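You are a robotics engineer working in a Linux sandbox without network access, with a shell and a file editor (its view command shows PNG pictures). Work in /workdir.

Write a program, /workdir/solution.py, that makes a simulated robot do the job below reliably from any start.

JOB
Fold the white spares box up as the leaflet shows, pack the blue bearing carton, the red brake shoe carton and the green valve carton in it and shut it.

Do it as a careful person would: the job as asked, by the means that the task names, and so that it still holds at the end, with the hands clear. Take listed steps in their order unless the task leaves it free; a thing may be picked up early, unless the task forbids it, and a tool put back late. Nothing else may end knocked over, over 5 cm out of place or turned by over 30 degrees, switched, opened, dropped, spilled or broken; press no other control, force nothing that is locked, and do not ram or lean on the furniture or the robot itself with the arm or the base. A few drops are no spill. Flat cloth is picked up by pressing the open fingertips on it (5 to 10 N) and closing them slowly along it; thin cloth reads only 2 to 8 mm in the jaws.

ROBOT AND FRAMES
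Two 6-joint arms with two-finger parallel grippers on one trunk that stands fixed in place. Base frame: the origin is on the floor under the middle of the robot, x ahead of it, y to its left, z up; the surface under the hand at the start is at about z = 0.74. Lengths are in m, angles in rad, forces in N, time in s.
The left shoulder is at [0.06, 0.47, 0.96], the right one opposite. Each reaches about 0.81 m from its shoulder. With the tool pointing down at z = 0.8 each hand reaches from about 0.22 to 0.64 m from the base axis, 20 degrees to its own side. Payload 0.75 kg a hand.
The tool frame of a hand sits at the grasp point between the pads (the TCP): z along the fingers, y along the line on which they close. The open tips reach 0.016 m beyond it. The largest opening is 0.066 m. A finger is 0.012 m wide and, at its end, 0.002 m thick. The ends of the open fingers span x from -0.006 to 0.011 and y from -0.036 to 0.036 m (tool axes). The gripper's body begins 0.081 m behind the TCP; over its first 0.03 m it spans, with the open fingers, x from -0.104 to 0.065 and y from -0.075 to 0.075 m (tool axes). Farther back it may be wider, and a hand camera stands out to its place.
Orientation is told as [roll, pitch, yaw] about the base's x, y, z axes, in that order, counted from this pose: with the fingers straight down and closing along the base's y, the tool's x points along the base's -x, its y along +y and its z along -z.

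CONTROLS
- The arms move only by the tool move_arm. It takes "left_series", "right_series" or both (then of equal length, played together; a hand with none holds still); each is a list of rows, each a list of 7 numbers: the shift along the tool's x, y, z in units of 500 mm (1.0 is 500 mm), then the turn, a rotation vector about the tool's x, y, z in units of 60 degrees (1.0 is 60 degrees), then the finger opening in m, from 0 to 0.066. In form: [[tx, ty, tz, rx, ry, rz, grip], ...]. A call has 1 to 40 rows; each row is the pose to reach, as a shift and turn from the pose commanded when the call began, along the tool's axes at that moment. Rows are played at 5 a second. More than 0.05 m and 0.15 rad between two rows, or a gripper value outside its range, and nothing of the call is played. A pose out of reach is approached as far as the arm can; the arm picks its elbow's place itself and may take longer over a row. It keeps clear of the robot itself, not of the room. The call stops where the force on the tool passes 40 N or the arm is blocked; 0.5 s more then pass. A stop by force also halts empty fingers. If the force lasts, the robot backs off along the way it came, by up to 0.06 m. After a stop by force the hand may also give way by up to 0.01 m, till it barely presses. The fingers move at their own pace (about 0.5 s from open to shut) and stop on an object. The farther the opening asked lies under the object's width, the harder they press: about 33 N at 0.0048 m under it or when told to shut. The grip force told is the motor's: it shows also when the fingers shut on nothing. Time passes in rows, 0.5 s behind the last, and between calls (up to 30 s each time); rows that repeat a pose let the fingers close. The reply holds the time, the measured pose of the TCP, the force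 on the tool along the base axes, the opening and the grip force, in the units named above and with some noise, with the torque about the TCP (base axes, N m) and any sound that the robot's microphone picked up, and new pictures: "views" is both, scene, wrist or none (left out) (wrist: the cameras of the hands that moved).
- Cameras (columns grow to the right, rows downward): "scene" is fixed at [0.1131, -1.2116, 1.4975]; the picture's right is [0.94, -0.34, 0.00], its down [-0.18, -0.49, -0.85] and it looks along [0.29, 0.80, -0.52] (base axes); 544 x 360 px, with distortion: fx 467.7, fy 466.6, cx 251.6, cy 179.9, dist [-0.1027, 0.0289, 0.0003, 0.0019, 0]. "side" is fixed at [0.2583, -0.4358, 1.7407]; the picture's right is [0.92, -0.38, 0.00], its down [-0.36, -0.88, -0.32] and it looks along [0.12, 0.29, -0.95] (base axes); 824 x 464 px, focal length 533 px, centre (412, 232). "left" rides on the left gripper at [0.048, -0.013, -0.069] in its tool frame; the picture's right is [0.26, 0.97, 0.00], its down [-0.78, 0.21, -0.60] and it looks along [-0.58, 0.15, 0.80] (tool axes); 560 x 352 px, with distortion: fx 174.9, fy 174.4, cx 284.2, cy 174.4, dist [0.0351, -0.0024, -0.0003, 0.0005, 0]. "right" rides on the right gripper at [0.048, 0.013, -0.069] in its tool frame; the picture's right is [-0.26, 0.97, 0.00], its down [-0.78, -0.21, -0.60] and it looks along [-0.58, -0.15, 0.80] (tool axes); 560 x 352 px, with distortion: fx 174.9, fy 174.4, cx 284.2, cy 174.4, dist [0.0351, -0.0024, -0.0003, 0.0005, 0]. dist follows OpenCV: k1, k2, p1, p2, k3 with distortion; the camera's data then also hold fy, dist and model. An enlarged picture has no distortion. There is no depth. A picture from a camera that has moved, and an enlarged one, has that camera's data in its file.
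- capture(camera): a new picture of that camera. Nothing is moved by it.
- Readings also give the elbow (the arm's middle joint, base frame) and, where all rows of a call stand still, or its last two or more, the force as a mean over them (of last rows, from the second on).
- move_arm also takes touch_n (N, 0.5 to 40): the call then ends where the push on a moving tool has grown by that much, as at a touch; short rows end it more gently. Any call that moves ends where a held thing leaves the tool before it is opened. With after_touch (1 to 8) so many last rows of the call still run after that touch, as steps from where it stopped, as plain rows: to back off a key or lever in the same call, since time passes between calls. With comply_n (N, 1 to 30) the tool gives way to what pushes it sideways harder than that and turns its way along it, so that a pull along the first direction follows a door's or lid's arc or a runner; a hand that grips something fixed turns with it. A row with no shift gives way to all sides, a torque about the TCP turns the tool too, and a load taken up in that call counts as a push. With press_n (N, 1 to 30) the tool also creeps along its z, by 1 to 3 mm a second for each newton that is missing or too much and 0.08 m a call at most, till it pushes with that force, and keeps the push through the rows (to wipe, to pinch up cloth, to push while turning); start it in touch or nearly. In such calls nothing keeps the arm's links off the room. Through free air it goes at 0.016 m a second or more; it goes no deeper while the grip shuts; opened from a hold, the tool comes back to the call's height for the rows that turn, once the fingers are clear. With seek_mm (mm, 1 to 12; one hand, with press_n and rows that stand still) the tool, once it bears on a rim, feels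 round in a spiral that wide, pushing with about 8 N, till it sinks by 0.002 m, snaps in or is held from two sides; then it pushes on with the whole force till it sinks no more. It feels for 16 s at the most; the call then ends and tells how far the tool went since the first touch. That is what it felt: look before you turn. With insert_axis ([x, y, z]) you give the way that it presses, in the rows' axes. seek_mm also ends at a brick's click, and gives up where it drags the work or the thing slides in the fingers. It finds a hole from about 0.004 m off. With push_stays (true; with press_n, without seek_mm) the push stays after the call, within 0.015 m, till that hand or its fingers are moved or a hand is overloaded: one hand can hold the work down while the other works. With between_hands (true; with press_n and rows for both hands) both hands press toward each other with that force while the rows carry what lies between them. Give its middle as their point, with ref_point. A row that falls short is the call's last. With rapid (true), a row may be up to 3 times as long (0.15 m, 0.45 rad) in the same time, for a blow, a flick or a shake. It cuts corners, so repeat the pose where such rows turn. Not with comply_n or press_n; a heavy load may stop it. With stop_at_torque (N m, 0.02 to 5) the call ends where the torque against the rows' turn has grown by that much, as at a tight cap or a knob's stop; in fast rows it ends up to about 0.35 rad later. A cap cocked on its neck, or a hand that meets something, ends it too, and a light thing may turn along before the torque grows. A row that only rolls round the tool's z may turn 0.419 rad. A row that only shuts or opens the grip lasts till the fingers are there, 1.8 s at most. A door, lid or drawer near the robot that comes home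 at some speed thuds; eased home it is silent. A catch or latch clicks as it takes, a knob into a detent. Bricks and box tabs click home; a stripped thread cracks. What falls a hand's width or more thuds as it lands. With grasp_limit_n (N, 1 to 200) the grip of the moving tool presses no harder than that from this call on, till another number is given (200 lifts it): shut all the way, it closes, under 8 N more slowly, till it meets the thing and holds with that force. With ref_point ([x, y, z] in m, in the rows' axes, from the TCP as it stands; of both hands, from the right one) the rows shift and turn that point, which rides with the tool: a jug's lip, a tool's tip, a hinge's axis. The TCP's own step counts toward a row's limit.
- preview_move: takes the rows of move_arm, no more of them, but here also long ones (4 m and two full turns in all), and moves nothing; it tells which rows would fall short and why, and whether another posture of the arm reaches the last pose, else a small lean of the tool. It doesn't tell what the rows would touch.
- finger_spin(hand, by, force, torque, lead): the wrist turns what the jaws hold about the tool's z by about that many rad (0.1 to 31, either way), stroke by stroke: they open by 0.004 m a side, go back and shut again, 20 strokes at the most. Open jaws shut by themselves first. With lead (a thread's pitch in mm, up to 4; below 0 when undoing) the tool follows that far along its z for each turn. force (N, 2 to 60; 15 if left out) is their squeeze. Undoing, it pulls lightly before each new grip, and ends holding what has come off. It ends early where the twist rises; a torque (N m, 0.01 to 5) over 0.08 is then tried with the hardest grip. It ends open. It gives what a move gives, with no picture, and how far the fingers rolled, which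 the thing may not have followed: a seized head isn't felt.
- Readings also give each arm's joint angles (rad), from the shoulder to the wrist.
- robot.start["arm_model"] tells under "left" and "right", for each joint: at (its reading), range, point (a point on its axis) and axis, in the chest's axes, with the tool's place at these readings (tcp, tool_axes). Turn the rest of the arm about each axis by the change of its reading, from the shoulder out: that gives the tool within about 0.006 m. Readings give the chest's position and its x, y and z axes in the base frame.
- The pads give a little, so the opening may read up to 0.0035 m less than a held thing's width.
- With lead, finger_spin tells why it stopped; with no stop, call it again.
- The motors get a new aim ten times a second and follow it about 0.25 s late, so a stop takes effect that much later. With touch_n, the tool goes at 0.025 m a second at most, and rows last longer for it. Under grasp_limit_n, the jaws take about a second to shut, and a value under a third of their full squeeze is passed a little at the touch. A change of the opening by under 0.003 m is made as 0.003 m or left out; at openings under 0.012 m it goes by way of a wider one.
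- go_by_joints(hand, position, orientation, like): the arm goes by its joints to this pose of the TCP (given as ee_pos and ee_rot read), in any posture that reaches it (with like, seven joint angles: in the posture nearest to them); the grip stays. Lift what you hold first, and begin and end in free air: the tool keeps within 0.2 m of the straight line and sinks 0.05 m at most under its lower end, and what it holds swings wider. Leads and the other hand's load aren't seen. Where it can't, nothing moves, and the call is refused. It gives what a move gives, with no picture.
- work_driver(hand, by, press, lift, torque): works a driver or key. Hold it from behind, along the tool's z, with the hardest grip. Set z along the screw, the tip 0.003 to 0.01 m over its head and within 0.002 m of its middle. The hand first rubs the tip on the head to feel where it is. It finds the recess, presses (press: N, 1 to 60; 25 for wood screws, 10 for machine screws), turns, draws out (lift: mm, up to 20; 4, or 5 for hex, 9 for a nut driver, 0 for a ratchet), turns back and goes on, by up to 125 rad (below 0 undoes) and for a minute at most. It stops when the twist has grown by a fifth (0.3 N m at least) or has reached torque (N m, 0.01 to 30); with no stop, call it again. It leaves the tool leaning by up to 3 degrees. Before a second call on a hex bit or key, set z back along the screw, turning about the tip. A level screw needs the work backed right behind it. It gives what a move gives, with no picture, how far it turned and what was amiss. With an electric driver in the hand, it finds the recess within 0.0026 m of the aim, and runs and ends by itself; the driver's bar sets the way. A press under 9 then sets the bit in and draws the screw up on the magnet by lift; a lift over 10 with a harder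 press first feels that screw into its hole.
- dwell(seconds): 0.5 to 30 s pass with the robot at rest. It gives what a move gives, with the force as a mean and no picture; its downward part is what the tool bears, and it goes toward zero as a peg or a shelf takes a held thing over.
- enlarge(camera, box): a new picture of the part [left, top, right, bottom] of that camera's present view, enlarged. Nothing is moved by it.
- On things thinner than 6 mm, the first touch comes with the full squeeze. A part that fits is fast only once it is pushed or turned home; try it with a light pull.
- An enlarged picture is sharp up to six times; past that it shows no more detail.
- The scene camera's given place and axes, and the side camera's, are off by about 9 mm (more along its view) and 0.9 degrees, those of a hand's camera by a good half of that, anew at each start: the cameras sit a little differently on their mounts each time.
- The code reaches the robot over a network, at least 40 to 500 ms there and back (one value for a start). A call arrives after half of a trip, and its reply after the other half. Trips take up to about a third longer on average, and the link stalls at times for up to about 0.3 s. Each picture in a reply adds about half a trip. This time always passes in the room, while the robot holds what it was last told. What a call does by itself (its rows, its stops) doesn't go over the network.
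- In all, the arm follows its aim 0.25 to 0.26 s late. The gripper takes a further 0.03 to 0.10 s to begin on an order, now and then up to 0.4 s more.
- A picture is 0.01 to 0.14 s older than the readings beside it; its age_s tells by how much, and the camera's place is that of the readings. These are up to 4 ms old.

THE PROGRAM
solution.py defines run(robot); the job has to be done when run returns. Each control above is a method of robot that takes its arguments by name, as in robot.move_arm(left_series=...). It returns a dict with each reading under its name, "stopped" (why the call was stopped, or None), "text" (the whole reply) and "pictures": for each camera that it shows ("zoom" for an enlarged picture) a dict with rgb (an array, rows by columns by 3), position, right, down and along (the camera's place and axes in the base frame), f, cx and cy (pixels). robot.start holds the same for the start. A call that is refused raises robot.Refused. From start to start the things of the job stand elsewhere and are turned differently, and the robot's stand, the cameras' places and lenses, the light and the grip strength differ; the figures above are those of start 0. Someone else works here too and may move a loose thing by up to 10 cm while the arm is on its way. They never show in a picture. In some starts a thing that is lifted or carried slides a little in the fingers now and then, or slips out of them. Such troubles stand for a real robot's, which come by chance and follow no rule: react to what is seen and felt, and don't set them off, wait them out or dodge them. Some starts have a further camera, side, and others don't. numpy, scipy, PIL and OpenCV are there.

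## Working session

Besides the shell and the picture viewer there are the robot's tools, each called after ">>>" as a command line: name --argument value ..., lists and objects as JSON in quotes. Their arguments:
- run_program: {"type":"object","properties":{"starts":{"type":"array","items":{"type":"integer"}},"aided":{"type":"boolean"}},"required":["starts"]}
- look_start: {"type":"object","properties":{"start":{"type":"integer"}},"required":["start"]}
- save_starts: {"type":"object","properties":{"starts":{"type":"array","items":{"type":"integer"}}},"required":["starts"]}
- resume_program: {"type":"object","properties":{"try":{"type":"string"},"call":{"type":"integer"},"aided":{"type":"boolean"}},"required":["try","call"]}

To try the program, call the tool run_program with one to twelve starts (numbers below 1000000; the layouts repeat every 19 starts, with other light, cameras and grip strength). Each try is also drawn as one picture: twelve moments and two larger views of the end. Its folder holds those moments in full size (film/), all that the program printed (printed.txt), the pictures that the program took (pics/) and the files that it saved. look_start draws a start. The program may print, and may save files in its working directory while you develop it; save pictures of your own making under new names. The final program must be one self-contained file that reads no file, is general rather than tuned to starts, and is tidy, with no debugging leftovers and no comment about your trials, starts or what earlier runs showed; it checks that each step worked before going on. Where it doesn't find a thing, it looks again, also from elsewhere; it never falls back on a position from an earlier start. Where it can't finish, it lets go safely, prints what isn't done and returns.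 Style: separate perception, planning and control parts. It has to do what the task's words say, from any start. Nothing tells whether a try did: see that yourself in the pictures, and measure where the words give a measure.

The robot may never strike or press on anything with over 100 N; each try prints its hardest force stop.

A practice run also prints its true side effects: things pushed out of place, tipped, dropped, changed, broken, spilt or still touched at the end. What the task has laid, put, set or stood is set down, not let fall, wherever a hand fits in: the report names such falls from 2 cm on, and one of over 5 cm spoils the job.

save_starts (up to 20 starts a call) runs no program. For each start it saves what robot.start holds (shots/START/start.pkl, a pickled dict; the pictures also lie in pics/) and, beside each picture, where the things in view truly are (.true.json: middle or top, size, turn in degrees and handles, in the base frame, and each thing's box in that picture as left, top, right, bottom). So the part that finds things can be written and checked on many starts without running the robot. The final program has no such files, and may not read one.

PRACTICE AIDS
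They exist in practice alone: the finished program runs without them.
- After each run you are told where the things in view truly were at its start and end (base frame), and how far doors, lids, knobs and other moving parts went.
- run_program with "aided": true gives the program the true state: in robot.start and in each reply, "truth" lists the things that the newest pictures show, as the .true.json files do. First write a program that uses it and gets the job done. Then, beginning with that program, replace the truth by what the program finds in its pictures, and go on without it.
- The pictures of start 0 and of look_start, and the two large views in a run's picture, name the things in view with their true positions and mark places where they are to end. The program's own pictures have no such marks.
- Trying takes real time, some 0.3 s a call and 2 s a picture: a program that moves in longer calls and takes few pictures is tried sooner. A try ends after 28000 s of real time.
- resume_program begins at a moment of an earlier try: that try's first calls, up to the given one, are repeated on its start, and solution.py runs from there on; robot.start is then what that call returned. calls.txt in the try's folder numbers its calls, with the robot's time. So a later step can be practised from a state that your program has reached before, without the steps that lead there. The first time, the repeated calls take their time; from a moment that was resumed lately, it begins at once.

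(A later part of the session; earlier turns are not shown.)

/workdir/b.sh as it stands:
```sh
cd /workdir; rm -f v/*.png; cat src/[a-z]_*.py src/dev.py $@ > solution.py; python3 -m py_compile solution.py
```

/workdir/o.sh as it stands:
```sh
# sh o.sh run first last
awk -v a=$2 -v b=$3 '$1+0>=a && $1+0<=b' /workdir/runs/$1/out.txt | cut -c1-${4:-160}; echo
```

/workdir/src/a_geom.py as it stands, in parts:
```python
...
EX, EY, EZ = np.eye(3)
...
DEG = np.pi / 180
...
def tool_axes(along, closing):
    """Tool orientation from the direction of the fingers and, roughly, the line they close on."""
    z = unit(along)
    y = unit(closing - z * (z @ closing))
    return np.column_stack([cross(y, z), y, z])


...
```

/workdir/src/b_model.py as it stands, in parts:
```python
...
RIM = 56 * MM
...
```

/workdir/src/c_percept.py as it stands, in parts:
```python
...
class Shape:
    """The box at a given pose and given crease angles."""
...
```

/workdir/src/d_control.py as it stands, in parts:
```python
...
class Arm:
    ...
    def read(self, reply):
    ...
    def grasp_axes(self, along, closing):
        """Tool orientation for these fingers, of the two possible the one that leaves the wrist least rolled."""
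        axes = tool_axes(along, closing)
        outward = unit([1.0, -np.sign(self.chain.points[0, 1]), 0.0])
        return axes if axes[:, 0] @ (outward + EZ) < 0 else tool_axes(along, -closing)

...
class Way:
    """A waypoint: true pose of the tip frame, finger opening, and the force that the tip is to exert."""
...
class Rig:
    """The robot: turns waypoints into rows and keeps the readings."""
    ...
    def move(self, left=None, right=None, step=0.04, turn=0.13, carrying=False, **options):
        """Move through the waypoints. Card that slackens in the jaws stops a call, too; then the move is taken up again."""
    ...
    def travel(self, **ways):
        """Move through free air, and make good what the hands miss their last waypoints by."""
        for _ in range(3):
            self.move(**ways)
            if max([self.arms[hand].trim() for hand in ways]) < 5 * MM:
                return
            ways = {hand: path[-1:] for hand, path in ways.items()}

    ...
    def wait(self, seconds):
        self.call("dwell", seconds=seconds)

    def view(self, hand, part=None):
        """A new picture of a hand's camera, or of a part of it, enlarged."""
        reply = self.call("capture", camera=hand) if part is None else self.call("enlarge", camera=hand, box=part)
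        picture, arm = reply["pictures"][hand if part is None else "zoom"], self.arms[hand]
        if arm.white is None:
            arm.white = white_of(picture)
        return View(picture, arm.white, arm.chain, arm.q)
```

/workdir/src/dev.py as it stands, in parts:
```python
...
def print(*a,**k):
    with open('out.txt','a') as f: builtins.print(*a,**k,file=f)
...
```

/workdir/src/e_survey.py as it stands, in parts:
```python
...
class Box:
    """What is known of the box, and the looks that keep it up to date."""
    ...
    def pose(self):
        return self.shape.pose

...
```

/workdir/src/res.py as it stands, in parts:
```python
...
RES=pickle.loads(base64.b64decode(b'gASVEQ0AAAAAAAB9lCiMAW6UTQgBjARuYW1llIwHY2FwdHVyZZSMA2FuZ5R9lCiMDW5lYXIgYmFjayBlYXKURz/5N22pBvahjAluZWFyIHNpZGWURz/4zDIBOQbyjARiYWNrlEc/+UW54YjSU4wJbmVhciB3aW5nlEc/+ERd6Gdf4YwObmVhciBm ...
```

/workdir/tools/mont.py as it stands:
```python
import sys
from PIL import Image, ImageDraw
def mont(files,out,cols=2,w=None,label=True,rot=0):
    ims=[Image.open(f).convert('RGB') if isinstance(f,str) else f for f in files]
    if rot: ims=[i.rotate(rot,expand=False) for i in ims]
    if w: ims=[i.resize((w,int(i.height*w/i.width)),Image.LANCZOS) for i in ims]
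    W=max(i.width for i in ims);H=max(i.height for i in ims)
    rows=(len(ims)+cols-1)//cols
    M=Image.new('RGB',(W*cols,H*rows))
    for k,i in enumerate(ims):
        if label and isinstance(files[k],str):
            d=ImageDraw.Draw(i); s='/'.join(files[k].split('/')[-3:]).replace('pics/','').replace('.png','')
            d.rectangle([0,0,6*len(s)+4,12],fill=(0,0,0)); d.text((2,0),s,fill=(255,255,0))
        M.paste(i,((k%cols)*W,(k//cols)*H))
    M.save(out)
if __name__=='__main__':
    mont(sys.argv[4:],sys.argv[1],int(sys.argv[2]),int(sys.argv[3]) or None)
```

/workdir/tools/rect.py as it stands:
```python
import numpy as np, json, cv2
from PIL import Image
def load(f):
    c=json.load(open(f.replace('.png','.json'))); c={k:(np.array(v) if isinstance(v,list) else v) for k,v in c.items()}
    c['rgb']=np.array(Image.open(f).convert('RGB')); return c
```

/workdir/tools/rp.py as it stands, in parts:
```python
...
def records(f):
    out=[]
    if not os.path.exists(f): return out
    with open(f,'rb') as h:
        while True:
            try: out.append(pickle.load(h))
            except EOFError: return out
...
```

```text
truly, at the start (base frame, m): white spares box middle [0.412, -0.08, 0.741], turned -178.0 degrees; blue bearing carton middle [0.394, 0.205, 0.749], turned -106.0 degrees; white spares box inside top [0.412, -0.081, 0.743], turned -178.0 degrees; red brake shoe carton middle [0.492, 0.198, 0.749], turned 65.0 degrees; green valve carton middle [0.638, 0.104, 0.749], turned 80.0 degrees; white spares box right side middle [0.284, -0.083, 0.741], turned to 0.0 degrees (shut 90.0, open 0.0); grey hip guide middle [0.335, 0.272, 0.781], turned -90.0 degrees; white spares box right front ear middle [0.281, 0.024, 0.741], turned to -0.0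 degrees (shut 90.0, open 0.0); white spares box front wall middle [0.409, 0.029, 0.741], turned to -0.0 degrees (shut 90.0, open 0.0); grey hip guide middle [0.48, 0.272, 0.781], turned -90.0 degrees; white spares box right back ear middle [0.287, -0.191, 0.741], turned to 0.0 degrees (shut 90.0, open 0.0); white spares box wall top middle [0.408, 0.058, 0.741], turned to -0.0 degrees (shut 90.0, open 0.0); white spares box back wall middle [0.415, -0.188, 0.741], turned to -0.0 degrees (shut 90.0, open 0.0); yellow foam cell middle [0.393, 0.345, 0.762], turned -88.0 degrees; white spares box inner wall middle [0.407, 0.088, 0.741], turned to -0.0 degrees (shut 90.0, open 0.0); green foam cell middle [0.31, 0.345, 0.768], turned -88.0 degrees
truly, at the end (base frame, m): white spares box middle [0.381, -0.087, 0.741], turned -168.0 degrees; blue bearing carton middle [0.345, -0.065, 0.752], turned -79.0 degrees; white spares box inside top [0.382, -0.089, 0.743], turned -168.0 degrees; red brake shoe carton middle [0.41, -0.061, 0.752], turned 101.0 degrees; green valve carton middle [0.367, -0.127, 0.752], turned 101.0 degrees; grey hip guide middle [0.335, 0.272, 0.781], turned -90.0 degrees; white spares box back wall middle [0.398, -0.168, 0.768], turned to 87.7 degrees (shut 90.0, open 0.0); white spares box lid middle [0.383, -0.094, 0.793], turned to 93.7 degrees (shut 90.0, open 0.0); white spares box right back ear middle [0.326, -0.179, 0.768], turned to 89.5 degrees (shut 90.0, open 0.0); green foam cell middle [0.31, 0.345, 0.768], turned -88.0 degrees; white spares box left back ear middle [0.468, -0.15, 0.768], turned to 89.5 degrees (shut 90.0, open 0.0); yellow foam cell middle [0.393, 0.345, 0.762], turned -88.0 degrees; white spares box right lid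 wing middle [0.286, -0.111, 0.772], turned to 88.0 degrees (shut 90.0, open 0.0); white spares box right side middle [0.282, -0.108, 0.768], turned to 89.7 degrees (shut 90.0, open 0.0); grey hip guide middle [0.48, 0.272, 0.781], turned -90.0 degrees; white spares box left lid wing middle [0.478, -0.072, 0.772], turned to 88.0 degrees (shut 90.0, open 0.0)
truly, parts that move: white spares box right side turns from 90 (shut) to 0 (open) degrees: 0 at the start, 0 to 142 on the way, 89.7 at the end; white spares box right front ear turns from 90 (shut) to 0 (open) degrees: -0 at the start, -12.3 to 152.7 on the way, 89.6 at the end; white spares box front wall turns from 90 (shut) to 0 (open) degrees: -0 at the start, -1.2 to 91.4 on the way, 89.6 at the end; white spares box right back ear turns from 90 (shut) to 0 (open) degrees: 0 at the start, -12.4 to 153.8 on the way, 89.5 at the end; white spares box wall top turns from 90 (shut) to 0 (open) degrees: -0 at the start, -0.1 to 82.7 on the way, 79.5 at the end; white spares box back wall turns from 90 (shut) to 0 (open) degrees: -0 at the start, -0.8 to 90.5 on the way, 87.7 at the end; white spares box inner wall turns from 90 (shut) to 0 (open) degrees: -0 at the start, -1 to 135.2 on the way, 99.6 at the end; white spares box right lid wing turns from 90 (shut) to 0 (open) degrees: 0 at the start, 0 to 146.1 on the way, 88 at the end

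start 34: the program ran to its end; ended at 1239 s after 563 calls; force stops 2, the hardest at 40 N; side effects: none; picture: runs/054_start34/film.png
truly, at the start (base frame, m): white spares box middle [0.451, -0.132, 0.741], turned 174.0 degrees; blue bearing carton middle [0.444, 0.27, 0.749], turned 96.0 degrees; white spares box inside top [0.451, -0.134, 0.743], turned 174.0 degrees; red brake shoe carton middle [0.469, 0.134, 0.749], turned 119.0 degrees; green valve carton middle [0.58, 0.256, 0.749], turned -63.0 degrees; white spares box right side middle [0.323, -0.12, 0.741], turned to 0.0 degrees (shut 90.0, open 0.0); white spares box right front ear middle [0.334, -0.013, 0.741], turned to -0.0 degrees (shut 90.0, open 0.0); white spares box right back ear middle [0.313, -0.227, 0.741], turned to 0.0 degrees (shut 90.0, open 0.0); white spares box front wall middle [0.462, -0.024, 0.741], turned to -0.0 degrees (shut 90.0, open 0.0); white spares box back wall middle [0.44, -0.24, 0.741], turned to -0.0 degrees (shut 90.0, open 0.0); white spares box wall top middle [0.465, 0.005, 0.741], turned to -0.0 degrees (shut 90.0, open 0.0); grey hip guide middle [0.385, 0.422, 0.781], turned -90.0 degrees; white spares box inner wall middle [0.468, 0.034, 0.741], turned to -0.0 degrees (shut 90.0, open 0.0); white spares box right lid wing middle [0.313, -0.334, 0.741], turned to 0.0 degrees (shut 90.0, open 0.0); white spares box left side middle [0.579, -0.145, 0.741], turned to 0.0 degrees (shut 90.0, open 0.0); white spares box lid middle [0.43, -0.342, 0.741], turned to 0.0 degrees (shut 90.0, open 0.0)
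truly, at the end (base frame, m): white spares box middle [0.384, -0.081, 0.741], turned -169.0 degrees; blue bearing carton middle [0.345, -0.06, 0.752], turned 101.0 degrees; white spares box inside top [0.384, -0.082, 0.743], turned -169.0 degrees; red brake shoe carton middle [0.411, -0.06, 0.752], turned 101.0 degrees; green valve carton middle [0.368, -0.126, 0.752], turned -79.0 degrees; white spares box back wall middle [0.4, -0.162, 0.768], turned to 87.8 degrees (shut 90.0, open 0.0); white spares box lid middle [0.385, -0.088, 0.791], turned to 94.6 degrees (shut 90.0, open 0.0); white spares box right back ear middle [0.328, -0.172, 0.768], turned to 89.5 degrees (shut 90.0, open 0.0); white spares box left back ear middle [0.47, -0.143, 0.768], turned to 89.5 degrees (shut 90.0, open 0.0); grey hip guide middle [0.385, 0.422, 0.781], turned -90.0 degrees; white spares box right lid wing middle [0.289, -0.105, 0.771], turned to 88.1 degrees (shut 90.0, open 0.0); white spares box right side middle [0.284, -0.101, 0.768], turned to 89.7 degrees (shut 90.0, open 0.0); white spares box left lid wing middle [0.48, -0.066, 0.771], turned to 88.1 degrees (shut 90.0, open 0.0); white spares box wall top middle [0.368, -0.004, 0.795], turned to 78.8 degrees (shut 90.0, open 0.0); white spares box left side middle [0.483, -0.06, 0.768], turned to 89.7 degrees (shut 90.0, open 0.0); white spares box lid flap middle [0.37, -0.012, 0.766], turned to 86.6 degrees (shut 90.0, open 0.0)
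truly, parts that move: white spares box right side turns from 90 (shut) to 0 (open) degrees: 0 at the start, 0 to 144 on the way, 89.7 at the end; white spares box right front ear turns from 90 (shut) to 0 (open) degrees: -0 at the start, -17.3 to 153.5 on the way, 89.6 at the end; white spares box right back ear turns from 90 (shut) to 0 (open) degrees: 0 at the start, -17.6 to 153.9 on the way, 89.5 at the end; white spares box front wall turns from 90 (shut) to 0 (open) degrees: -0 at the start, -3.5 to 90.6 on the way, 89.6 at the end; white spares box back wall turns from 90 (shut) to 0 (open) degrees: -0 at the start, -1.1 to 90.5 on the way, 87.8 at the end; white spares box wall top turns from 90 (shut) to 0 (open) degrees: -0 at the start, -0.4 to 81.4 on the way, 78.8 at the end; white spares box inner wall turns from 90 (shut) to 0 (open) degrees: -0 at the start, -0 to 134.4 on the way, 100.3 at the end; white spares box right lid wing turns from 90 (shut) to 0 (open) degrees: 0 at the start, 0 to 142.9 on the way, 88.1 at the end

start 35: the program ran to its end; ended at 1461 s after 693 calls; force stops 2, the hardest at 40 N; side effects: none; picture: runs/054_start35/film.png
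truly, at the start (base frame, m): white spares box middle [0.401, -0.106, 0.741], turned 169.0 degrees; blue bearing carton middle [0.616, 0.297, 0.749], turned -146.0 degrees; white spares box inside top [0.401, -0.108, 0.743], turned 169.0 degrees; red brake shoe carton middle [0.415, 0.164, 0.749], turned -63.0 degrees; green valve carton middle [0.437, 0.338, 0.749], turned -147.0 degrees; white spares box right side middle [0.275, -0.082, 0.741], turned to 0.0 degrees (shut 90.0, open 0.0); grey hip guide middle [0.335, 0.422, 0.781], turned -90.0 degrees; white spares box right front ear middle [0.295, 0.023, 0.741], turned to -0.0 degrees (shut 90.0, open 0.0); white spares box right back ear middle [0.255, -0.188, 0.741], turned to 0.0 degrees (shut 90.0, open 0.0); white spares box front wall middle [0.421, 0.0, 0.741], turned to -0.0 degrees (shut 90.0, open 0.0); grey hip guide middle [0.48, 0.422, 0.781], turned -90.0 degrees; white spares box wall top middle [0.427, 0.03, 0.741], turned to -0.0 degrees (shut 90.0, open 0.0); white spares box inner wall middle [0.432, 0.058, 0.741], turned to -0.0 degrees (shut 90.0, open 0.0); white spares box back wall middle [0.381, -0.213, 0.741], turned to -0.0 degrees (shut 90.0, open 0.0); green foam cell middle [0.31, 0.495, 0.768], turned -88.0 degrees; yellow foam cell middle [0.393, 0.495, 0.762], turned -88.0 degrees
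truly, at the end (base frame, m): white spares box middle [0.369, -0.087, 0.741], turned -169.0 degrees; blue bearing carton middle [0.331, -0.062, 0.752], turned 101.0 degrees; white spares box inside top [0.37, -0.088, 0.743], turned -169.0 degrees; red brake shoe carton middle [0.397, -0.064, 0.752], turned -79.0 degrees; green valve carton middle [0.356, -0.131, 0.752], turned 102.0 degrees; white spares box back wall middle [0.386, -0.168, 0.768], turned to 87.7 degrees (shut 90.0, open 0.0); white spares box lid middle [0.371, -0.094, 0.793], turned to 93.6 degrees (shut 90.0, open 0.0); white spares box right back ear middle [0.314, -0.178, 0.768], turned to 89.5 degrees (shut 90.0, open 0.0); grey hip guide middle [0.335, 0.422, 0.781], turned -90.0 degrees; white spares box left back ear middle [0.456, -0.149, 0.768], turned to 89.5 degrees (shut 90.0, open 0.0); white spares box right lid wing middle [0.274, -0.11, 0.772], turned to 88.0 degrees (shut 90.0, open 0.0); white spares box right side middle [0.27, -0.107, 0.768], turned to 89.7 degrees (shut 90.0, open 0.0); white spares box left lid wing middle [0.466, -0.071, 0.772], turned to 88.0 degrees (shut 90.0, open 0.0); white spares box wall top middle [0.354, -0.01, 0.795], turned to 77.5 degrees (shut 90.0, open 0.0); white spares box left side middle [0.469, -0.067, 0.768], turned to 89.7 degrees (shut 90.0, open 0.0); white spares box lid flap middle [0.356, -0.018, 0.769], turned to 86.2 degrees (shut 90.0, open 0.0)
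truly, parts that move: white spares box right side turns from 90 (shut) to 0 (open) degrees: 0 at the start, 0 to 142.3 on the way, 89.7 at the end; white spares box right front ear turns from 90 (shut) to 0 (open) degrees: -0 at the start, -13 to 153.6 on the way, 89.6 at the end; white spares box right back ear turns from 90 (shut) to 0 (open) degrees: 0 at the start, -13.2 to 153.6 on the way, 89.5 at the end; white spares box front wall turns from 90 (shut) to 0 (open) degrees: -0 at the start, -2.3 to 90.7 on the way, 89.6 at the end; white spares box wall top turns from 90 (shut) to 0 (open) degrees: -0 at the start, -1 to 80.9 on the way, 77.5 at the end; white spares box inner wall turns from 90 (shut) to 0 (open) degrees: -0 at the start, -0.2 to 137.9 on the way, 101.5 at the end; white spares box back wall turns from 90 (shut) to 0 (open) degrees: -0 at the start, -0.6 to 90.5 on the way, 87.7 at the end; white spares box right lid wing turns from 90 (shut) to 0 (open) degrees: 0 at the start, 0 to 146.6 on the way, 88 at the end

start 36: the program ran to its end; ended at 1359 s after 617 calls; force stops 4, the hardest at 51 N; side effects: none; picture: runs/054_start36/film.png
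truly, at the start (base frame, m): white spares box middle [0.455, -0.188, 0.741], turned -178.0 degrees; blue bearing carton middle [0.502, 0.142, 0.749], turned -167.0 degrees; white spares box inside top [0.455, -0.19, 0.743], turned -178.0 degrees; red brake shoe carton middle [0.394, 0.109, 0.749], turned -108.0 degrees; green valve carton middle [0.281, 0.011, 0.749], turned 119.0 degrees; grey hip guide middle [0.335, 0.272, 0.781], turned -90.0 degrees; white spares box right back ear middle [0.331, -0.3, 0.741], turned to 0.0 degrees (shut 90.0, open 0.0); grey hip guide middle [0.48, 0.272, 0.781], turned -90.0 degrees; white spares box right side middle [0.327, -0.193, 0.741], turned to 0.0 degrees (shut 90.0, open 0.0); white spares box back wall middle [0.458, -0.297, 0.741], turned to -0.0 degrees (shut 90.0, open 0.0); white spares box inner wall middle [0.449, -0.021, 0.741], turned to -0.0 degrees (shut 90.0, open 0.0); green foam cell middle [0.31, 0.345, 0.768], turned -88.0 degrees; white spares box wall top middle [0.45, -0.05, 0.741], turned to -0.0 degrees (shut 90.0, open 0.0); white spares box right front ear middle [0.323, -0.085, 0.741], turned to -0.0 degrees (shut 90.0, open 0.0); yellow foam cell middle [0.393, 0.345, 0.762], turned -88.0 degrees; white spares box right lid wing middle [0.345, -0.407, 0.741], turned to 0.0 degrees (shut 90.0, open 0.0)
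truly, at the end (base frame, m): white spares box middle [0.383, -0.084, 0.741], turned -170.0 degrees; blue bearing carton middle [0.345, -0.062, 0.752], turned 100.0 degrees; white spares box inside top [0.384, -0.086, 0.743], turned -170.0 degrees; red brake shoe carton middle [0.411, -0.059, 0.752], turned -80.0 degrees; green valve carton middle [0.368, -0.128, 0.752], turned 100.0 degrees; grey hip guide middle [0.335, 0.272, 0.781], turned -90.0 degrees; white spares box lid middle [0.385, -0.091, 0.795], turned to 91.7 degrees (shut 90.0, open 0.0); white spares box back wall middle [0.398, -0.166, 0.768], turned to 87.6 degrees (shut 90.0, open 0.0); white spares box right back ear middle [0.326, -0.174, 0.768], turned to 89.5 degrees (shut 90.0, open 0.0); green foam cell middle [0.31, 0.345, 0.768], turned -88.0 degrees; white spares box left back ear middle [0.468, -0.149, 0.768], turned to 89.5 degrees (shut 90.0, open 0.0); yellow foam cell middle [0.393, 0.345, 0.762], turned -88.0 degrees; white spares box right lid wing middle [0.288, -0.105, 0.775], turned to 88.0 degrees (shut 90.0, open 0.0); white spares box right side middle [0.283, -0.102, 0.768], turned to 89.7 degrees (shut 90.0, open 0.0); grey hip guide middle [0.48, 0.272, 0.781], turned -90.0 degrees; white spares box left lid wing middle [0.48, -0.07, 0.775], turned to 88.0 degrees (shut 90.0, open 0.0)
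truly, parts that move: white spares box right back ear turns from 90 (shut) to 0 (open) degrees: 0 at the start, -14.8 to 153.2 on the way, 89.5 at the end; white spares box right side turns from 90 (shut) to 0 (open) degrees: 0 at the start, 0 to 143.1 on the way, 89.7 at the end; white spares box back wall turns from 90 (shut) to 0 (open) degrees: -0 at the start, -0.8 to 90.5 on the way, 87.6 at the end; white spares box inner wall turns from 90 (shut) to 0 (open) degrees: -0 at the start, -1.4 to 123.1 on the way, 98.7 at the end; white spares box wall top turns from 90 (shut) to 0 (open) degrees: -0 at the start, -0.2 to 83.4 on the way, 80.4 at the end; white spares box right front ear turns from 90 (shut) to 0 (open) degrees: -0 at the start, -14.6 to 153 on the way, 89.6 at the end; white spares box right lid wing turns from 90 (shut) to 0 (open) degrees: 0 at the start, 0 to 146.4 on the way, 88 at the end; white spares box front wall turns from 90 (shut) to 0 (open) degrees: -0 at the start, -1.3 to 90.7 on the way, 89.5 at the end
```

```bash
cd /workdir; python3 tools/sum.py runs/054* | sed -E 's/,(ffe|inn|fs|nfe|fbe|nbe)[0-9/]+//g' | tr -d '\n' | sed 's/054_/\n&/g; s/  */ /g'; cat > tools/bites2.py <<'E'
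import sys,re,collections,numpy as np
R=[]
for d in sys.argv[1:]:
    cur=None
    for l in open(d+'/out.txt'):
        w=l.split()
        if ' BITE ' in l: cur=[d[-2:],w[2],*map(float,w[3:]),0]
        elif cur and 'force on' in l and 'STOP' in l: cur[-1]=1
        elif cur and 'LOOK True' in l: R.append(cur+[float(re.search(r' %s (\S+)/'%cur[1],l)[1])]); cur=None
F=[r for r in R if r[2]<3]
for k in range(3,len(R[0])-2):
    for v in sorted({r[k] for r in F}): x=[r for r in F if r[k]==v]; y=[r for r in R if r[k]==v and r[2]>=3]; print(k,v,len(x),'ok %.2f'%np.mean([r[-1]>14 for r in x]),'mean %.1f'%np.mean([r[-1] for r in x]),'force %.2f'%np.mean([r[-2] for r in x]),'| later gain %.1f'%np.mean([r[-1]-r[2] for r in y]))
for p in 'ns fs inner nw fw flap'.split(): print(p,' '.join('%s:%d%s'%('/'.join('%g'%abs(x) for x in r[3:-2]),r[-1],'F'*r[-2]) for r in sorted(F,key=lambda r:r[3:]) if r[1]==p))
E
echo; python3 tools/bites2.py runs/054*
```

```text
054_start19 | raise_sides@53: m m ns20 ns86 fs8 fs24 fs87 | m ffe90 ffe89 fbe90 nbe90 nfe89 raise_front@179: inn16 inn29 m inn79 fro24 fro38 fro48 | G G G G G B R lock_front@290: m click,click@319 fro91 raise_lid@326: m nw1 FORCE@349 nw21 m nw87 fw-1 fw22 fw88 fw88 fla-1 fla18 m fla36 fla86 m bac40 pack@484: in() G G in(g) B B in(gb) R R in(gb) R R in(gbr) shut@551: bac39 bac88,lid95 The box is folded, packed and shut.
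054_start21 | raise_sides@53: m m ns1 ns0 m ns1 ns1 m FORCE@135 ns13 ns28 m ns84 fs0 fs7 m fs21 fs86 | m ffe91 ffe89 fbe91 nbe90 nfe90 raise_front@279: inn12/-1 inn19/7 inn32/19 inn31/19 inn79/69 fro24 fro40 inn81/69 fro50 | G B R lock_front@382: inn80/69 click,click@408 fro91 raise_lid@415: m nw1 nw2 nw3 m nw20 FORCE@475 nw21 nw87 fw10 fw27 fw87 slack@533+ fla19 fla34 m fla85 m bac39 pack@593: in() G G in(g) B B in(gb) R R in(gb) R R in(gbr) shut@660: bac39 bac88,lid95 The box is folded, packed and shut.
054_start23 | raise_sides@53: LOST@62 LOST@62 m m m ns12 ns26 ns85 fs12 fs25 fs86 | m ffe92 ffe89 fbe90 nbe90 nfe89 raise_front@198: inn17 inn28 inn80 fro24 m fro38 fro49 | G B R lock_front@283: m click,click@311 fro91 raise_lid@318: m nw19 nw87 fw-1 fw3 fw23 fw88 fla-0 fla4 fla26 fla88 m bac38 pack@454: in() G G in() G G in(g) B B in(gb) R R in(gbr) shut@521: bac38 bac89,lid96 The box is folded, packed and shut.
054_start27 | raise_sides@53: m m FORCE@76 ns16 ns23 m ns86 fs14 FORCE@132 fs29 fs86 | m ffe90 ffe89 fbe91 nbe90 nfe89 raise_front@207: inn16 inn34/29 inn33 inn79 fro21 fro39 m fro49 | G B R lock_front@300: m click,click@328 fro91 raise_lid@335: m nw19 nw31 m nw86 fw10 fw28 fw88 fw88 fla1 fla1 FORCE@442 fla19 m fla88 m bac40 pack@493: in() G G in() G G in(g) B B in(gb) R R in(gb) R R in(gbr) shut@576: bac39 bac88,lid93 The box is folded, packed and shut.
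054_start28 | raise_sides@53: LOST@62 LOST@62 m m ns0 ns1 m ns1 ns0 m ns1 ns1 m ns1 ns1 ns1 m FORCE@202 ns18 Stopped, as the card does not stay as it should: near side, near front
054_start29 | raise_sides@53: m m ns1 ns3 ns18 m FORCE@115 ns30 ns85 fs16 fs32 fs86 | m ffe88 ffe88 fbe92 nbe90 nfe90 raise_front@222: inn15 m inn28 inn80 fro24 fro39 fro48 | G B R lock_front@307: m slack@324+ click,click@338 fro91 raise_lid@345: m nw2 nw1 nw1 m nw5 FORCE@406 nw17 m FORCE@428 nw27 nw86 fw21 fw88 fla4 FORCE@486 fla20 fla89 m bac36 pack@529: in() G G in(g) B B in(gb) R R slack@574 [stopped in row 9 (left hand): the h] m in(gb) R R in(gbr) shut@600: bac35 bac88,lid95 The box is folded, packed and shut.
054_start31 | raise_sides@53: m m ns1 ns21 m ns86 fs6 fs12 m fs29 fs87 | m ffe88 ffe88 fbe91 nbe90 nfe89 raise_front@216: inn18 inn29 inn79 fro24 m fro38 fro49 | G B R lock_front@301: m click,click@328 fro91 raise_lid@335: m nw5 nw24 nw87 fw-0 fw4 fw25 fw88 fla0 FORCE@432 fla21 m fla88 m bac39 pack@483: in() G G in(g) B B in(g) B B in(gb) R R in(gbr) shut@550: bac38 bac87,lid93 The box is folded, packed and shut.
054_start32 | raise_sides@53: FORCE@55 m LOST@73 LOST@73 m m m ns12 FORCE@106 ns23 ns86 fs11 fs24 m fs85 | m ffe91 ffe89 fbe91 nbe90 nfe90 raise_front@221: inn1 m inn15 FORCE@255 inn30 m inn80 fro23 fro38 m fro48 | G B R lock_front@337: m click,click@365 fro90 raise_lid@372: m nw1 nw7 FORCE@405 nw15 m nw32 nw86 fw5 fw23 fw88 fla-0 fla1 fla18 FORCE@511 fla31 fla86 m bac39 pack@554: in() G G in(g) B B in(gb) R R [the red carton is not in the jaws] m in(gb) R R in(gbr) shut@624: bac39 bac89,lid95 The box is folded, packed and shut.
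054_start33 | raise_sides@53: m m ns2 FORCE@87 ns16 m ns29 ns85 fs10 fs26 fs85 | m ffe89 ffe89 fbe91 nbe90 nfe89 raise_front@213: inn1 inn17 m inn26 inn80 fro24 m fro39 fro49 | G B R lock_front@316: inn81 slack@333+ click,click@347 fro91 raise_lid@354: m nw1 nw11 m nw26 nw87 fw5 fw23 fw88 fw88 fla-1 m fla-1 fla-1 fla22 fla87 m bac38 pack@528: in() G G in() G G in(g) B B in(gb) R R in(gbr) shut@595: bac38 bac88,lid95 The box is folded, packed and shut.
054_start34 | raise_sides@53: m m ns22 ns86 fs9 fs24 fs87 | m ffe90 ffe89 fbe90 nbe90 nfe90 raise_front@179: inn0 m inn15 inn28 inn78 fro23 m slack@255 fro45 | G B R lock_front@271: m click,click@301 fro91 raise_lid@308: m nw2 FORCE@331 nw18 FORCE@345 nw33 m nw85 fw18/10 fw19/24 fw88 fw88 fla0 fla1 fla9 m fla23 fla88 m bac39 pack@490: in() G G in(g) B B in(gb) R R in(gbr) shut@541: bac37 bac88,lid95 The box is folded, packed and shut.
054_start35 | raise_sides@53: LOST@62 LOST@62 m m m ns11 ns23 m ns85 fs1 fs19 m fs31 fs84 | m ffe91 ffe88 fbe91 nbe91 nfe89 raise_front@226: inn0 m inn0 m inn1 inn1 inn15 ffe92 inn26 inn81 fro23 m FORCE@350 fro39 fro48 | G B R lock_front@380: m click,click@407 fro91 raise_lid@414: m nw6 FORCE@436 nw6 nw22 m nw87 fw-1 fw6 fw22 fw88 fw88 fla0 fla12 fla30 fla86 m bac40 pack@584: in() G G in(g) B B in(g) B B slack@629 [stopped in row 5 (left hand): the h] m in(g) B B in(gb) R R in(gbr) shut@671: bac39 bac88,lid95 The box is folded, packed and shut.
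054_start36 | raise_sides@53: m ns1 m FORCE@87 ns16 FORCE@101 ns26 m ns85 fs0 fs5 fs8 m fs23 fs88 | m ffe90 ffe88 fbe91 nbe90 nfe90 raise_front@245: inn11/-1 inn22/10 inn22/10 inn82/70 fro26 fro40 fro50 | G?@324 G?@325 G?@326 G?@329 G?@330 G G G B R lock_front@352: inn83/70 click,click@383 FORCE@384 fro91 raise_lid@394: m FORCE@407 nw1 nw6 nw23 m nw87 fw7 fw21 fw88 fw88 fla2 fla22 fla89 m bac36 pack@544: in() G G in(g) B B in(gb) R R in(gbr) shut@595: bac36 bac88,lid93 The box is folded, packed and shut.
3 -3.8 37 ok 0.49 mean 9.9 force 0.16 | later gain 12.8
3 -2.4 47 ok 0.26 mean 9.0 force 0.06 | later gain 13.6
3 -1.2 38 ok 0.05 mean 2.8 force 0.03 | later gain 14.5
4 8.0 40 ok 0.23 mean 6.8 force 0.03 | later gain 14.3
4 12.0 42 ok 0.36 mean 9.5 force 0.12 | later gain 13.0
4 18.0 40 ok 0.20 mean 5.5 force 0.10 | later gain 13.8
5 16.0 78 ok 0.15 mean 5.6 force 0.00 | later gain 14.7
5 22.0 44 ok 0.45 mean 10.5 force 0.23 | later gain 12.8
ns 3.8/8/16:0 3.8/8/16:22 3.8/12/22:1 3.8/12/22:20 3.8/18/16:0 3.8/18/22:13F 3.8/18/22:16F 3.8/18/22:16F 2.4/8/16:1 2.4/8/16:11 2.4/8/16:21 2.4/8/22:16F 2.4/12/16:1 2.4/12/16:3 2.4/12/16:12 2.4/12/16:12 2.4/12/22:18F 1.2/8/16:1 1.2/8/16:1 1.2/12/16:1 1.2/12/16:1 1.2/12/16:2 1.2/12/22:1 1.2/18/16:0 1.2/18/16:1 1.2/18/16:1 1.2/18/16:1 1.2/18/22:1 1.2/18/22:1
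fs 3.8/8/16:16 3.8/12/16:10 3.8/18/16:6 3.8/18/22:0 2.4/8/16:7 2.4/8/16:8 2.4/8/16:12 2.4/8/22:5 2.4/12/16:9 2.4/12/16:11 2.4/18/16:1 2.4/18/22:19 1.2/8/22:14 1.2/18/16:0
inner 3.8/8/16:15 3.8/8/16:15 3.8/8/22:16 3.8/8/22:18 3.8/12/22:17 3.8/18/16:0 3.8/18/16:0 2.4/8/22:11 2.4/12/16:1 2.4/12/16:17 2.4/18/16:0 2.4/18/16:16 2.4/18/22:15 1.2/8/16:1 1.2/8/16:1 1.2/8/22:12 1.2/18/16:1 1.2/18/22:15
nw 3.8/12/16:19 3.8/12/16:19 3.8/12/22:18F 3.8/12/22:21F 3.8/18/22:1F 2.4/8/16:2 2.4/8/22:1 2.4/8/22:5 2.4/12/16:2 2.4/12/16:2 2.4/12/22:1 2.4/12/22:5 2.4/18/16:7 2.4/18/16:11 2.4/18/22:6 1.2/8/16:1 1.2/8/16:1 1.2/8/22:1 1.2/12/16:3 1.2/18/16:1 1.2/18/16:6
fw 3.8/8/16:7 3.8/12/22:18 3.8/18/22:21 2.4/8/16:3 2.4/8/16:4 2.4/12/16:10 2.4/12/22:6 2.4/18/16:-1 2.4/18/16:5 2.4/18/22:22 1.2/8/16:-1 1.2/8/16:-1 1.2/8/22:5 1.2/12/16:0 1.2/12/16:10
flap 3.8/8/16:-1 3.8/8/16:0 3.8/8/22:0 3.8/12/16:-1 3.8/12/16:4 3.8/12/16:18 3.8/12/22:18 3.8/18/16:1 3.8/18/16:1 3.8/18/16:2 2.4/8/16:0 2.4/8/16:22 2.4/12/16:12 2.4/12/16:19 2.4/12/22:22 2.4/12/22:21F 2.4/18/16:9 1.2/8/22:1 1.2/12/16:-1 1.2/12/22:-1 1.2/12/22:19F 1.2/18/16:0 1.2/18/16:1 1.2/18/22:0 1.2/18/22:4
```

```bash
cd /workdir && cat > /tmp/t3.py <<'E'
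exec(open('/workdir/tools/rp.py').read())
for d in sorted(glob.glob('runs/054*')):
    L=records(d+'/log.pkl'); k=[i for i,l in enumerate(L) if 'click' in str(l['reply'].get('heard',''))]
    if k: k=k[0]; print(d[-2:],' '.join('%.1f'%(L[i]['ang']['top']/DEG) for i in [*range(k-4,k+4),k+6,k+50,k+150,len(L)-25,len(L)-1]),'| Fz',[round(L[i]['reply']['right_wrist_force'][2]) for i in range(k-4,k+2)],[round(L[i]['reply']['left_wrist_force'][2]) for i in range(k-1,k+2)], -L[k]['arms']['right']['push'][2])
E
python3 /tmp/t3.py; sh o.sh 054_start29 568 583 190;  sh o.sh 054_start32 592 604 190; sh o.sh 054_start35 624 638 190; sh o.sh 054_start36 320 346 170
```

```text
19 59.8 60.8 66.2 77.4 80.3 81.3 81.5 79.8 79.8 79.7 79.5 79.5 78.9 | Fz [23, 30, 29, 29, 30, 35] [12, 15, -7] 31.0
21 58.4 58.4 58.5 60.2 79.7 79.8 79.7 78.5 78.5 78.4 78.3 78.2 77.9 | Fz [3, 2, 4, 21, 26, 28] [3, 7, -2] 24.0
23 59.3 60.1 60.9 62.8 81.6 82.9 82.9 81.2 81.2 81.1 80.8 80.8 79.7 | Fz [2, 21, 27, 32, 31, 35] [6, 11, -6] 30.0
27 58.5 59.9 62.4 77.7 81.0 82.2 82.2 80.4 80.4 80.2 80.0 79.7 79.2 | Fz [3, 22, 30, 29, 31, 33] [9, 15, -2] 30.0
29 59.2 60.0 61.6 70.1 79.5 79.9 79.9 78.1 78.1 78.1 77.9 77.5 76.9 | Fz [4, 18, 26, 28, 27, 29] [11, 15, -5] 30.0
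31 58.7 58.9 60.1 60.7 80.3 81.2 81.2 79.7 79.7 79.6 79.2 79.2 78.7 | Fz [3, 4, 24, 29, 33, 35] [6, 10, -7] 28.0
32 59.1 60.2 60.7 62.2 79.8 80.5 80.5 78.8 78.8 78.7 78.5 78.3 78.0 | Fz [3, 24, 30, 33, 32, 35] [11, 14, -5] 30.0
33 58.6 60.0 61.1 71.1 81.6 82.7 82.7 80.9 80.9 80.9 80.7 80.3 79.5 | Fz [4, 22, 29, 28, 32, 32] [7, 12, -6] 30.0
34 59.8 61.6 71.4 77.0 80.2 81.3 81.4 79.6 79.6 79.5 79.3 79.2 78.8 | Fz [20, 28, 28, 30, 29, 30] [8, 16, -6] 31.0
35 59.1 59.1 60.1 65.4 80.2 80.9 80.9 78.4 78.4 78.4 78.2 78.0 77.5 | Fz [2, 4, 22, 27, 33, 34] [10, 10, -2] 28.0
36 60.9 63.1 66.3 76.2 80.1 83.4 83.4 83.4 81.7 81.7 81.4 81.3 80.4 | Fz [31, 33, 32, 30, 36, 2] [19, 22, 0] 37.0
568 t1209 l(69 324 101) e(-1 1 1) g65.8/0
570  CARTON red [0.387 0.238] (array([75., 45., 18.]), array([ 72., 323.]), 'err', array([ 1.7, -1.8]), 0)
571 t1211 l(69 323 38) e(-2 0 2) g60.7/0
572 t1213 l(70 323 5) e(-2 -0 -1) g60.7/0
573 t1215 l(70 323 4) e(-1 -0 -2) g44.4/13
574 t1218 l(52 178 86) e(18 164 -3) g3.5/0 red [0.398, 0.155, 0.749] 146.0 STOP stopped in row 9 (left hand): the held thing left the tool; the commanded pose is now the measured one
575 t1219 l(52 178 86) e(0 0 0) g16.1/0
576 t1221 l(51 186 155) e(1 1 -0) g28.1/0
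577 t1223 l(36 214 215) e(1 1 0) g40.0/0
581  LOOK True 371/385 err(1.1 0.0 -0.1) top 84/78
582 t1231 l(-4 398 271) e(0 -1 1) g66.0/0
583 t1234 r(41 16 226) e(1 1 -4) g65.8/0

592  CARTON red [0.321 0.301] (array([75., 45., 18.]), array([ 15., 390.]), 'err', array([ 2.2, -0.8]), 0)
593 t1210 l(13 390 100) e(-2 -0 0) g65.9/0
595  CARTON red [0.321 0.304] (array([75., 45., 18.]), array([ 15., 391.]), 'err', array([2. , 0.4]), 1)
596 t1212 l(14 390 36) e(-1 -2 0) g60.7/0 red [0.307, 0.283, 0.749] 19.0
597 t1213 l(14 390 6) e(-1 -2 -0) g60.7/0 red [0.28, 0.244, 0.749] 24.0
598 t1216 l(14 391 4) e(-2 -0 -2) g0.0/7
599 t1218 l(13 390 4) e(-0 -1 0) g11.8/0
600 t1219 l(14 388 75) e(1 -2 1) g24.1/0
601 t1221 l(-9 408 134) e(-1 -1 -1) g35.9/0

625  CARTON blue [0.591 0.298] (array([60., 45., 18.]), array([283., 340.]), 'err', array([ 1.7, -0.7]), 1)
626 t1328 l(281 341 35) e(-2 1 -1) g61.0/0
627 t1330 l(281 340 5) e(-2 1 -1) g61.0/0
628 t1332 l(281 340 2) e(-2 1 -4) g44.4/12
629 t1333 l(283 336 84) e(315 310 -5) g26.6/0 blue [0.582, 0.306, 0.749] -145.0 STOP stopped in row 5 (left hand): the held thing left the tool; the commanded pose is now the measured one
630 t1334 l(285 338 83) e(1 2 -1) g38.6/0
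631 t1336 l(286 340 150) e(2 1 -3) g50.6/0
632 t1338 l(260 357 206) e(0 2 -4) g62.6/0
636  LOOK True 383/395 err(0.9 0.4 0.0) top 84/78
637 t1346 l(-3 396 270) e(-1 2 -0) g65.6/0
638 t1349 r(41 15 227) e(1 -0 -3) g66.0/0

321  LOOK True 356/361 err(1.5 0.5 -0.1) front 50/48 top 0/15 inner 84/70
322 t744 l(-15 429 242) e(0 -2 2) g66.1/0 r(-68 -147 270) e(-1 1 0) g65.8/0
324  CARTON green [0.468 0.319] None
325  CARTON green [0.558 0.352] None
326  CARTON green [0.303 0.349] None
327 t748 l(140 463 199) e(3 -1 -1) g66.1/0 r(-68 -148 272) e(-1 0 2) g65.8/0
329  CARTON green [0.468 0.349] None
330  CARTON green [0.555 0.349] None
331 t752 l(1 297 173) e(1 -3 3) g66.1/0 r(-68 -148 272) e(-0 0 2) g65.8/0
333  CARTON green [0.273 0.007] (array([55., 40., 18.]), array([-94., 282.]), 'err', array([ 1.5, -2.6]), -1)
334 t756 l(-14 432 242) e(0 1 2) g66.1/0
336 t758 l(143 466 200) e(7 2 -0) g66.1/0
338 t762 l(-95 281 85) e(-1 -1 -3) g66.1/0
340  CARTON green [0.273 0.004] (array([55., 40., 18.]), array([-92., 279.]), 'err', array([ 3.4, -5.7]), 1)
341 t766 l(-92 279 15) e(0 0 -1) g15.0/0
342 t767 l(-45 361 15) e(5 5 -0) g15.0/0 green [0.325, 0.095, 0.749] 129.0
343 t769 l(-47 357 100) e(4 0 2) g15.0/0
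344 t772 l(-12 430 243) e(2 -0 3) g66.1/0 r(-67 -148 274) e(0 -0 4) g65.8/0
346  CARTON green [0.309 0.088] (array([55., 40., 18.]), array([-48., 365.]), 'err', array([ 0.9, -1.5]), 0)
```

```bash
cd /workdir && sh o.sh 054_start21 400 416 150; cat tools/res.py; cat > /tmp/x.py <<'E'
def run(robot):
    rig=Rig(robot); box=Box(rig,Shape(*RES['box']))
    def R(h,p=0): return Way(box.pose @ pose([-0.07, .078, h], tool_axes([0.28, 0, -1], -EX)), 0, -EZ * p)
    def L(h,p=0): return Way(box.pose @ pose([0.05, .078, h], rig.arms['left'].grasp_axes([0, 0, -1], EX)), 0, -EZ * p)
    rig.travel(left=[L(.1),L(.075)],right=[R(.1),R(.075)]); rig.view('left')
    for p in (20,27,33):
        rig.move([L(.06)],[R(.06)],step=.008)
        with contextlib.suppress(Trouble): rig.move([L(RIM,p)]*2,[R(RIM,p)]*2); rig.wait(4)
        print('pressed',p,rig.ang['top']/DEG)
        rig.move([L(.06),L(.07)],[R(.06),R(.07)]); rig.wait(10); print('free',rig.ang['top']/DEG)
    rig.wait(30); rig.wait(30); print('free',rig.ang['top']/DEG)
E
python3 tools/res.py runs/054_start21 415 raise_lid; sh b.sh src/res.py /tmp/x.py
```

```text
400 t841 l(42 69 28) e(2 -4 8) g26.4/20 inner 115 top 29 nfe 90 front 89 ffe 90
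401 t842 l(42 72 28) e(2 -6 9) g19.9/20 inner 118 top 36
402 t844 l(42 74 30) e(2 -4 11) g14.3/15 box 0.386 -0.087 10.5 tilt 1 inner 124 top 41 fs 87
403 t846 top 55
404 t851 r(-75 71 71) e(-0 -8 -4) g0.0/19 inner 121 top 58 ns 88
405 t852 l(43 76 28) e(3 -2 9) g8.3/13
406 t853 r(-74 73 59) e(1 -3 -1) g0.0/19
407 t855 l(44 76 28) e(4 -2 8) g8.3/13 r(-74 73 56) e(1 -3 0) g0.0/19 F23 inner 119 top 60
408 t856 l(43 78 25) e(3 -0 6) g8.8/12 r(-74 72 54) e(1 -4 -2) g0.0/19 F26 inner 101 top 80 fs 89 heard: click, click
409 t858 l(43 78 26) e(3 0 7) g8.8/12 box 0.388 -0.086 11.0
410 t861 r(-75 -102 98) e(-0 -2 -2) g0.0/18
411 t866 l(40 79 115) e(0 -1 0) g66.0/0
415  LOOK True 342/350 err(1.6 1.5 -0.5) front 91/90 top 83/78 inner 99/101
416 t876 r(-104 -9 82) e(-0 1 0) g65.6/0

"python3 tools/res.py runs/xxx call step [last]: writes src/res.py with the controller's state at that call"
import sys,pickle,base64,logs,os,glob
d=sys.argv[1].rstrip('/'); L=[e for e in logs.read(d) if e['n']<=int(sys.argv[2])]; e=dict(L[-1]); k=d.split('start')[-1]
e['reply']=[x for x in L if 'left_ee_pos' in x['reply']][-1]['reply']; del e['kw']
c=[f for f in sorted(glob.glob('/workdir/runs/*_start%s/cal.pkl'%k)) if f.split('/')[-2]<=d.split('/')[-1]][-1]
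e['chains'],e['gauge']=pickle.load(open(c,'rb')); e['AM']=pickle.load(open('/workdir/shots/0/start.pkl','rb'))['arm_model']
e['step']=sys.argv[3]; e['last']=(sys.argv[4:] or [''])[0]
open('/workdir/src/res.py','w').write('\nimport base64\nRES=pickle.loads(base64.b64decode(%r))\n'%base64.b64encode(pickle.dumps(e)))
```

>>> resume_program --try "054_start21" --call 415 --aided true

```text
start 21: the program ran to its end; ended at 1001 s after 19 calls; force stops 1, the hardest at 40 N; side effects: none; picture: runs/055_start21/film.png
truly, at the start (base frame, m): white spares box middle [0.447, -0.09, 0.741], turned -178.0 degrees; blue bearing carton middle [0.384, 0.256, 0.749], turned 119.0 degrees; white spares box inside top [0.447, -0.092, 0.743], turned -178.0 degrees; red brake shoe carton middle [0.655, 0.27, 0.749], turned -70.0 degrees; green valve carton middle [0.486, 0.228, 0.749], turned -70.0 degrees; grey hip guide middle [0.335, 0.372, 0.781], turned -90.0 degrees; grey hip guide middle [0.48, 0.372, 0.781], turned -90.0 degrees; yellow foam cell middle [0.393, 0.445, 0.762], turned -88.0 degrees; green foam cell middle [0.31, 0.445, 0.768], turned -88.0 degrees; green foam cell middle [0.476, 0.445, 0.768], turned -87.0 degrees; orange knee pommel middle [0.587, 0.355, 0.782], turned -90.0 degrees; white spares box inner wall middle [0.44, 0.077, 0.741], turned to -0.0 degrees (shut 90.0, open 0.0); white spares box wall top middle [0.441, 0.048, 0.741], turned to -0.0 degrees (shut 90.0, open 0.0); white spares box right side middle [0.319, -0.095, 0.741], turned to 0.0 degrees (shut 90.0, open 0.0); green foam cell middle [0.559, 0.445, 0.768], turned -87.0 degrees; white spares box right back ear middle [0.323, -0.203, 0.741], turned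 to 0.0 degrees (shut 90.0, open 0.0)
truly, at the end (base frame, m): white spares box middle [0.388, -0.087, 0.742], turned -168.0 degrees; blue bearing carton middle [0.384, 0.256, 0.749], turned 119.0 degrees; white spares box inside top [0.389, -0.089, 0.743], turned -168.0 degrees; red brake shoe carton middle [0.655, 0.27, 0.749], turned -70.0 degrees; green valve carton middle [0.486, 0.228, 0.749], turned -70.0 degrees; white spares box right front ear middle [0.301, -0.025, 0.768], turned to 89.6 degrees (shut 90.0, open 0.0); white spares box wall top middle [0.372, -0.01, 0.794], turned to 91.6 degrees (shut 90.0, open 0.0); white spares box left front ear middle [0.443, 0.005, 0.768], turned to 89.6 degrees (shut 90.0, open 0.0); white spares box inner wall middle [0.373, -0.014, 0.768], turned to 87.7 degrees (shut 90.0, open 0.0); white spares box front wall middle [0.372, -0.007, 0.768], turned to 89.5 degrees (shut 90.0, open 0.0); white spares box left side middle [0.488, -0.066, 0.768], turned to 89.5 degrees (shut 90.0, open 0.0); white spares box right side middle [0.289, -0.108, 0.768], turned to 89.5 degrees (shut 90.0, open 0.0); white spares box left back ear middle [0.475, -0.149, 0.768], turned to 88.6 degrees (shut 90.0, open 0.0); white spares box right back ear middle [0.333, -0.179, 0.768], turned to 88.1 degrees (shut 90.0, open 0.0); white spares box back wall middle [0.41, -0.193, 0.742], turned to -0.1 degrees (shut 90.0, open 0.0); white spares box lid middle [0.431, -0.294, 0.741], turned to 0.1 degrees (shut 90.0, open 0.0)
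truly, parts that move: white spares box inner wall turns from 90 (shut) to 0 (open) degrees: -0 at the start, -0.8 to 123.6 on the way, 87.7 at the end; white spares box wall top turns from 90 (shut) to 0 (open) degrees: -0 at the start, -0.3 to 92.8 on the way, 91.6 at the end; white spares box right side turns from 90 (shut) to 0 (open) degrees: 0 at the start, 0 to 140.4 on the way, 89.5 at the end; white spares box right back ear turns from 90 (shut) to 0 (open) degrees: 0 at the start, -9.2 to 153.6 on the way, 88.1 at the end; white spares box back wall turns from 90 (shut) to 0 (open) degrees: -0 at the start, -1.4 to 0.8 on the way, -0.1 at the end; white spares box right lid wing turns from 90 (shut) to 0 (open) degrees: 0 at the start, 0 to 0.3 on the way, 0.3 at the end; white spares box right front ear turns from 90 (shut) to 0 (open) degrees: -0 at the start, -9 to 153.5 on the way, 89.6 at the end; white spares box lid turns from 90 (shut) to 0 (open) degrees: 0 at the start, -0.3 to 0.5 on the way, 0.1 at the end
```

```bash
cd /workdir && cat runs/055*/out.txt | cut -c1-170
```

```text
416 t876 l(55 74 85) e(5 -4 10) g0.0/19 r(-69 76 72) e(1 -2 -3) g0.0/19 box 0.388 -0.087 10.9 blue [0.384, 0.256, 0.749] 119.0 red [0.655, 0.27, 0.749] -70.0 green [0.486
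418 t878 l(52 79 56) e(2 1 -4) g0.0/19 r(-69 77 60) e(1 -1 -0) g0.0/18
419 t880 l(52 78 53) e(2 -0 -3) g0.0/19 r(-71 75 53) e(-1 -3 -3) g0.0/18 F22 inner 92 top 89
pressed 20 89.5
421 t886 l(51 77 70) e(1 -1 -0) g0.0/19 r(-71 77 69) e(-1 -1 -1) g0.0/18
free 88.2
423 t898 l(52 77 58) e(2 -1 -2) g0.0/20 r(-69 76 58) e(1 -2 -2) g0.0/18
424 t900 l(52 77 52) e(2 -1 -4) g0.0/19 F33 r(-70 73 53) e(0 -5 -3) g0.0/18 F28 inner 90
425 t905 top 90
pressed 27 90.4
426 t907 l(53 78 70) e(3 -0 -0) g0.0/19 r(-69 78 70) e(1 -0 -0) g0.0/19
free 89.3
428 t919 l(51 78 55) e(1 -0 -5) g0.0/18 F22 r(-70 77 59) e(0 -1 -1) g0.0/18
429 t922 l(51 79 52) e(1 1 -4) g0.0/19 F39 r(-71 76 52) e(-1 -2 -4) g0.0/18 F37 box 0.388 -0.087 11.3 tilt 1 inner 88 top 92
430 t927 box 0.388 -0.087 11.6 tilt 1
pressed 33 92.8
431 t930 l(52 78 70) e(2 0 -0) g0.0/20 r(-70 79 68) e(0 1 -2) g0.0/19
free 91.6
free 91.6
```

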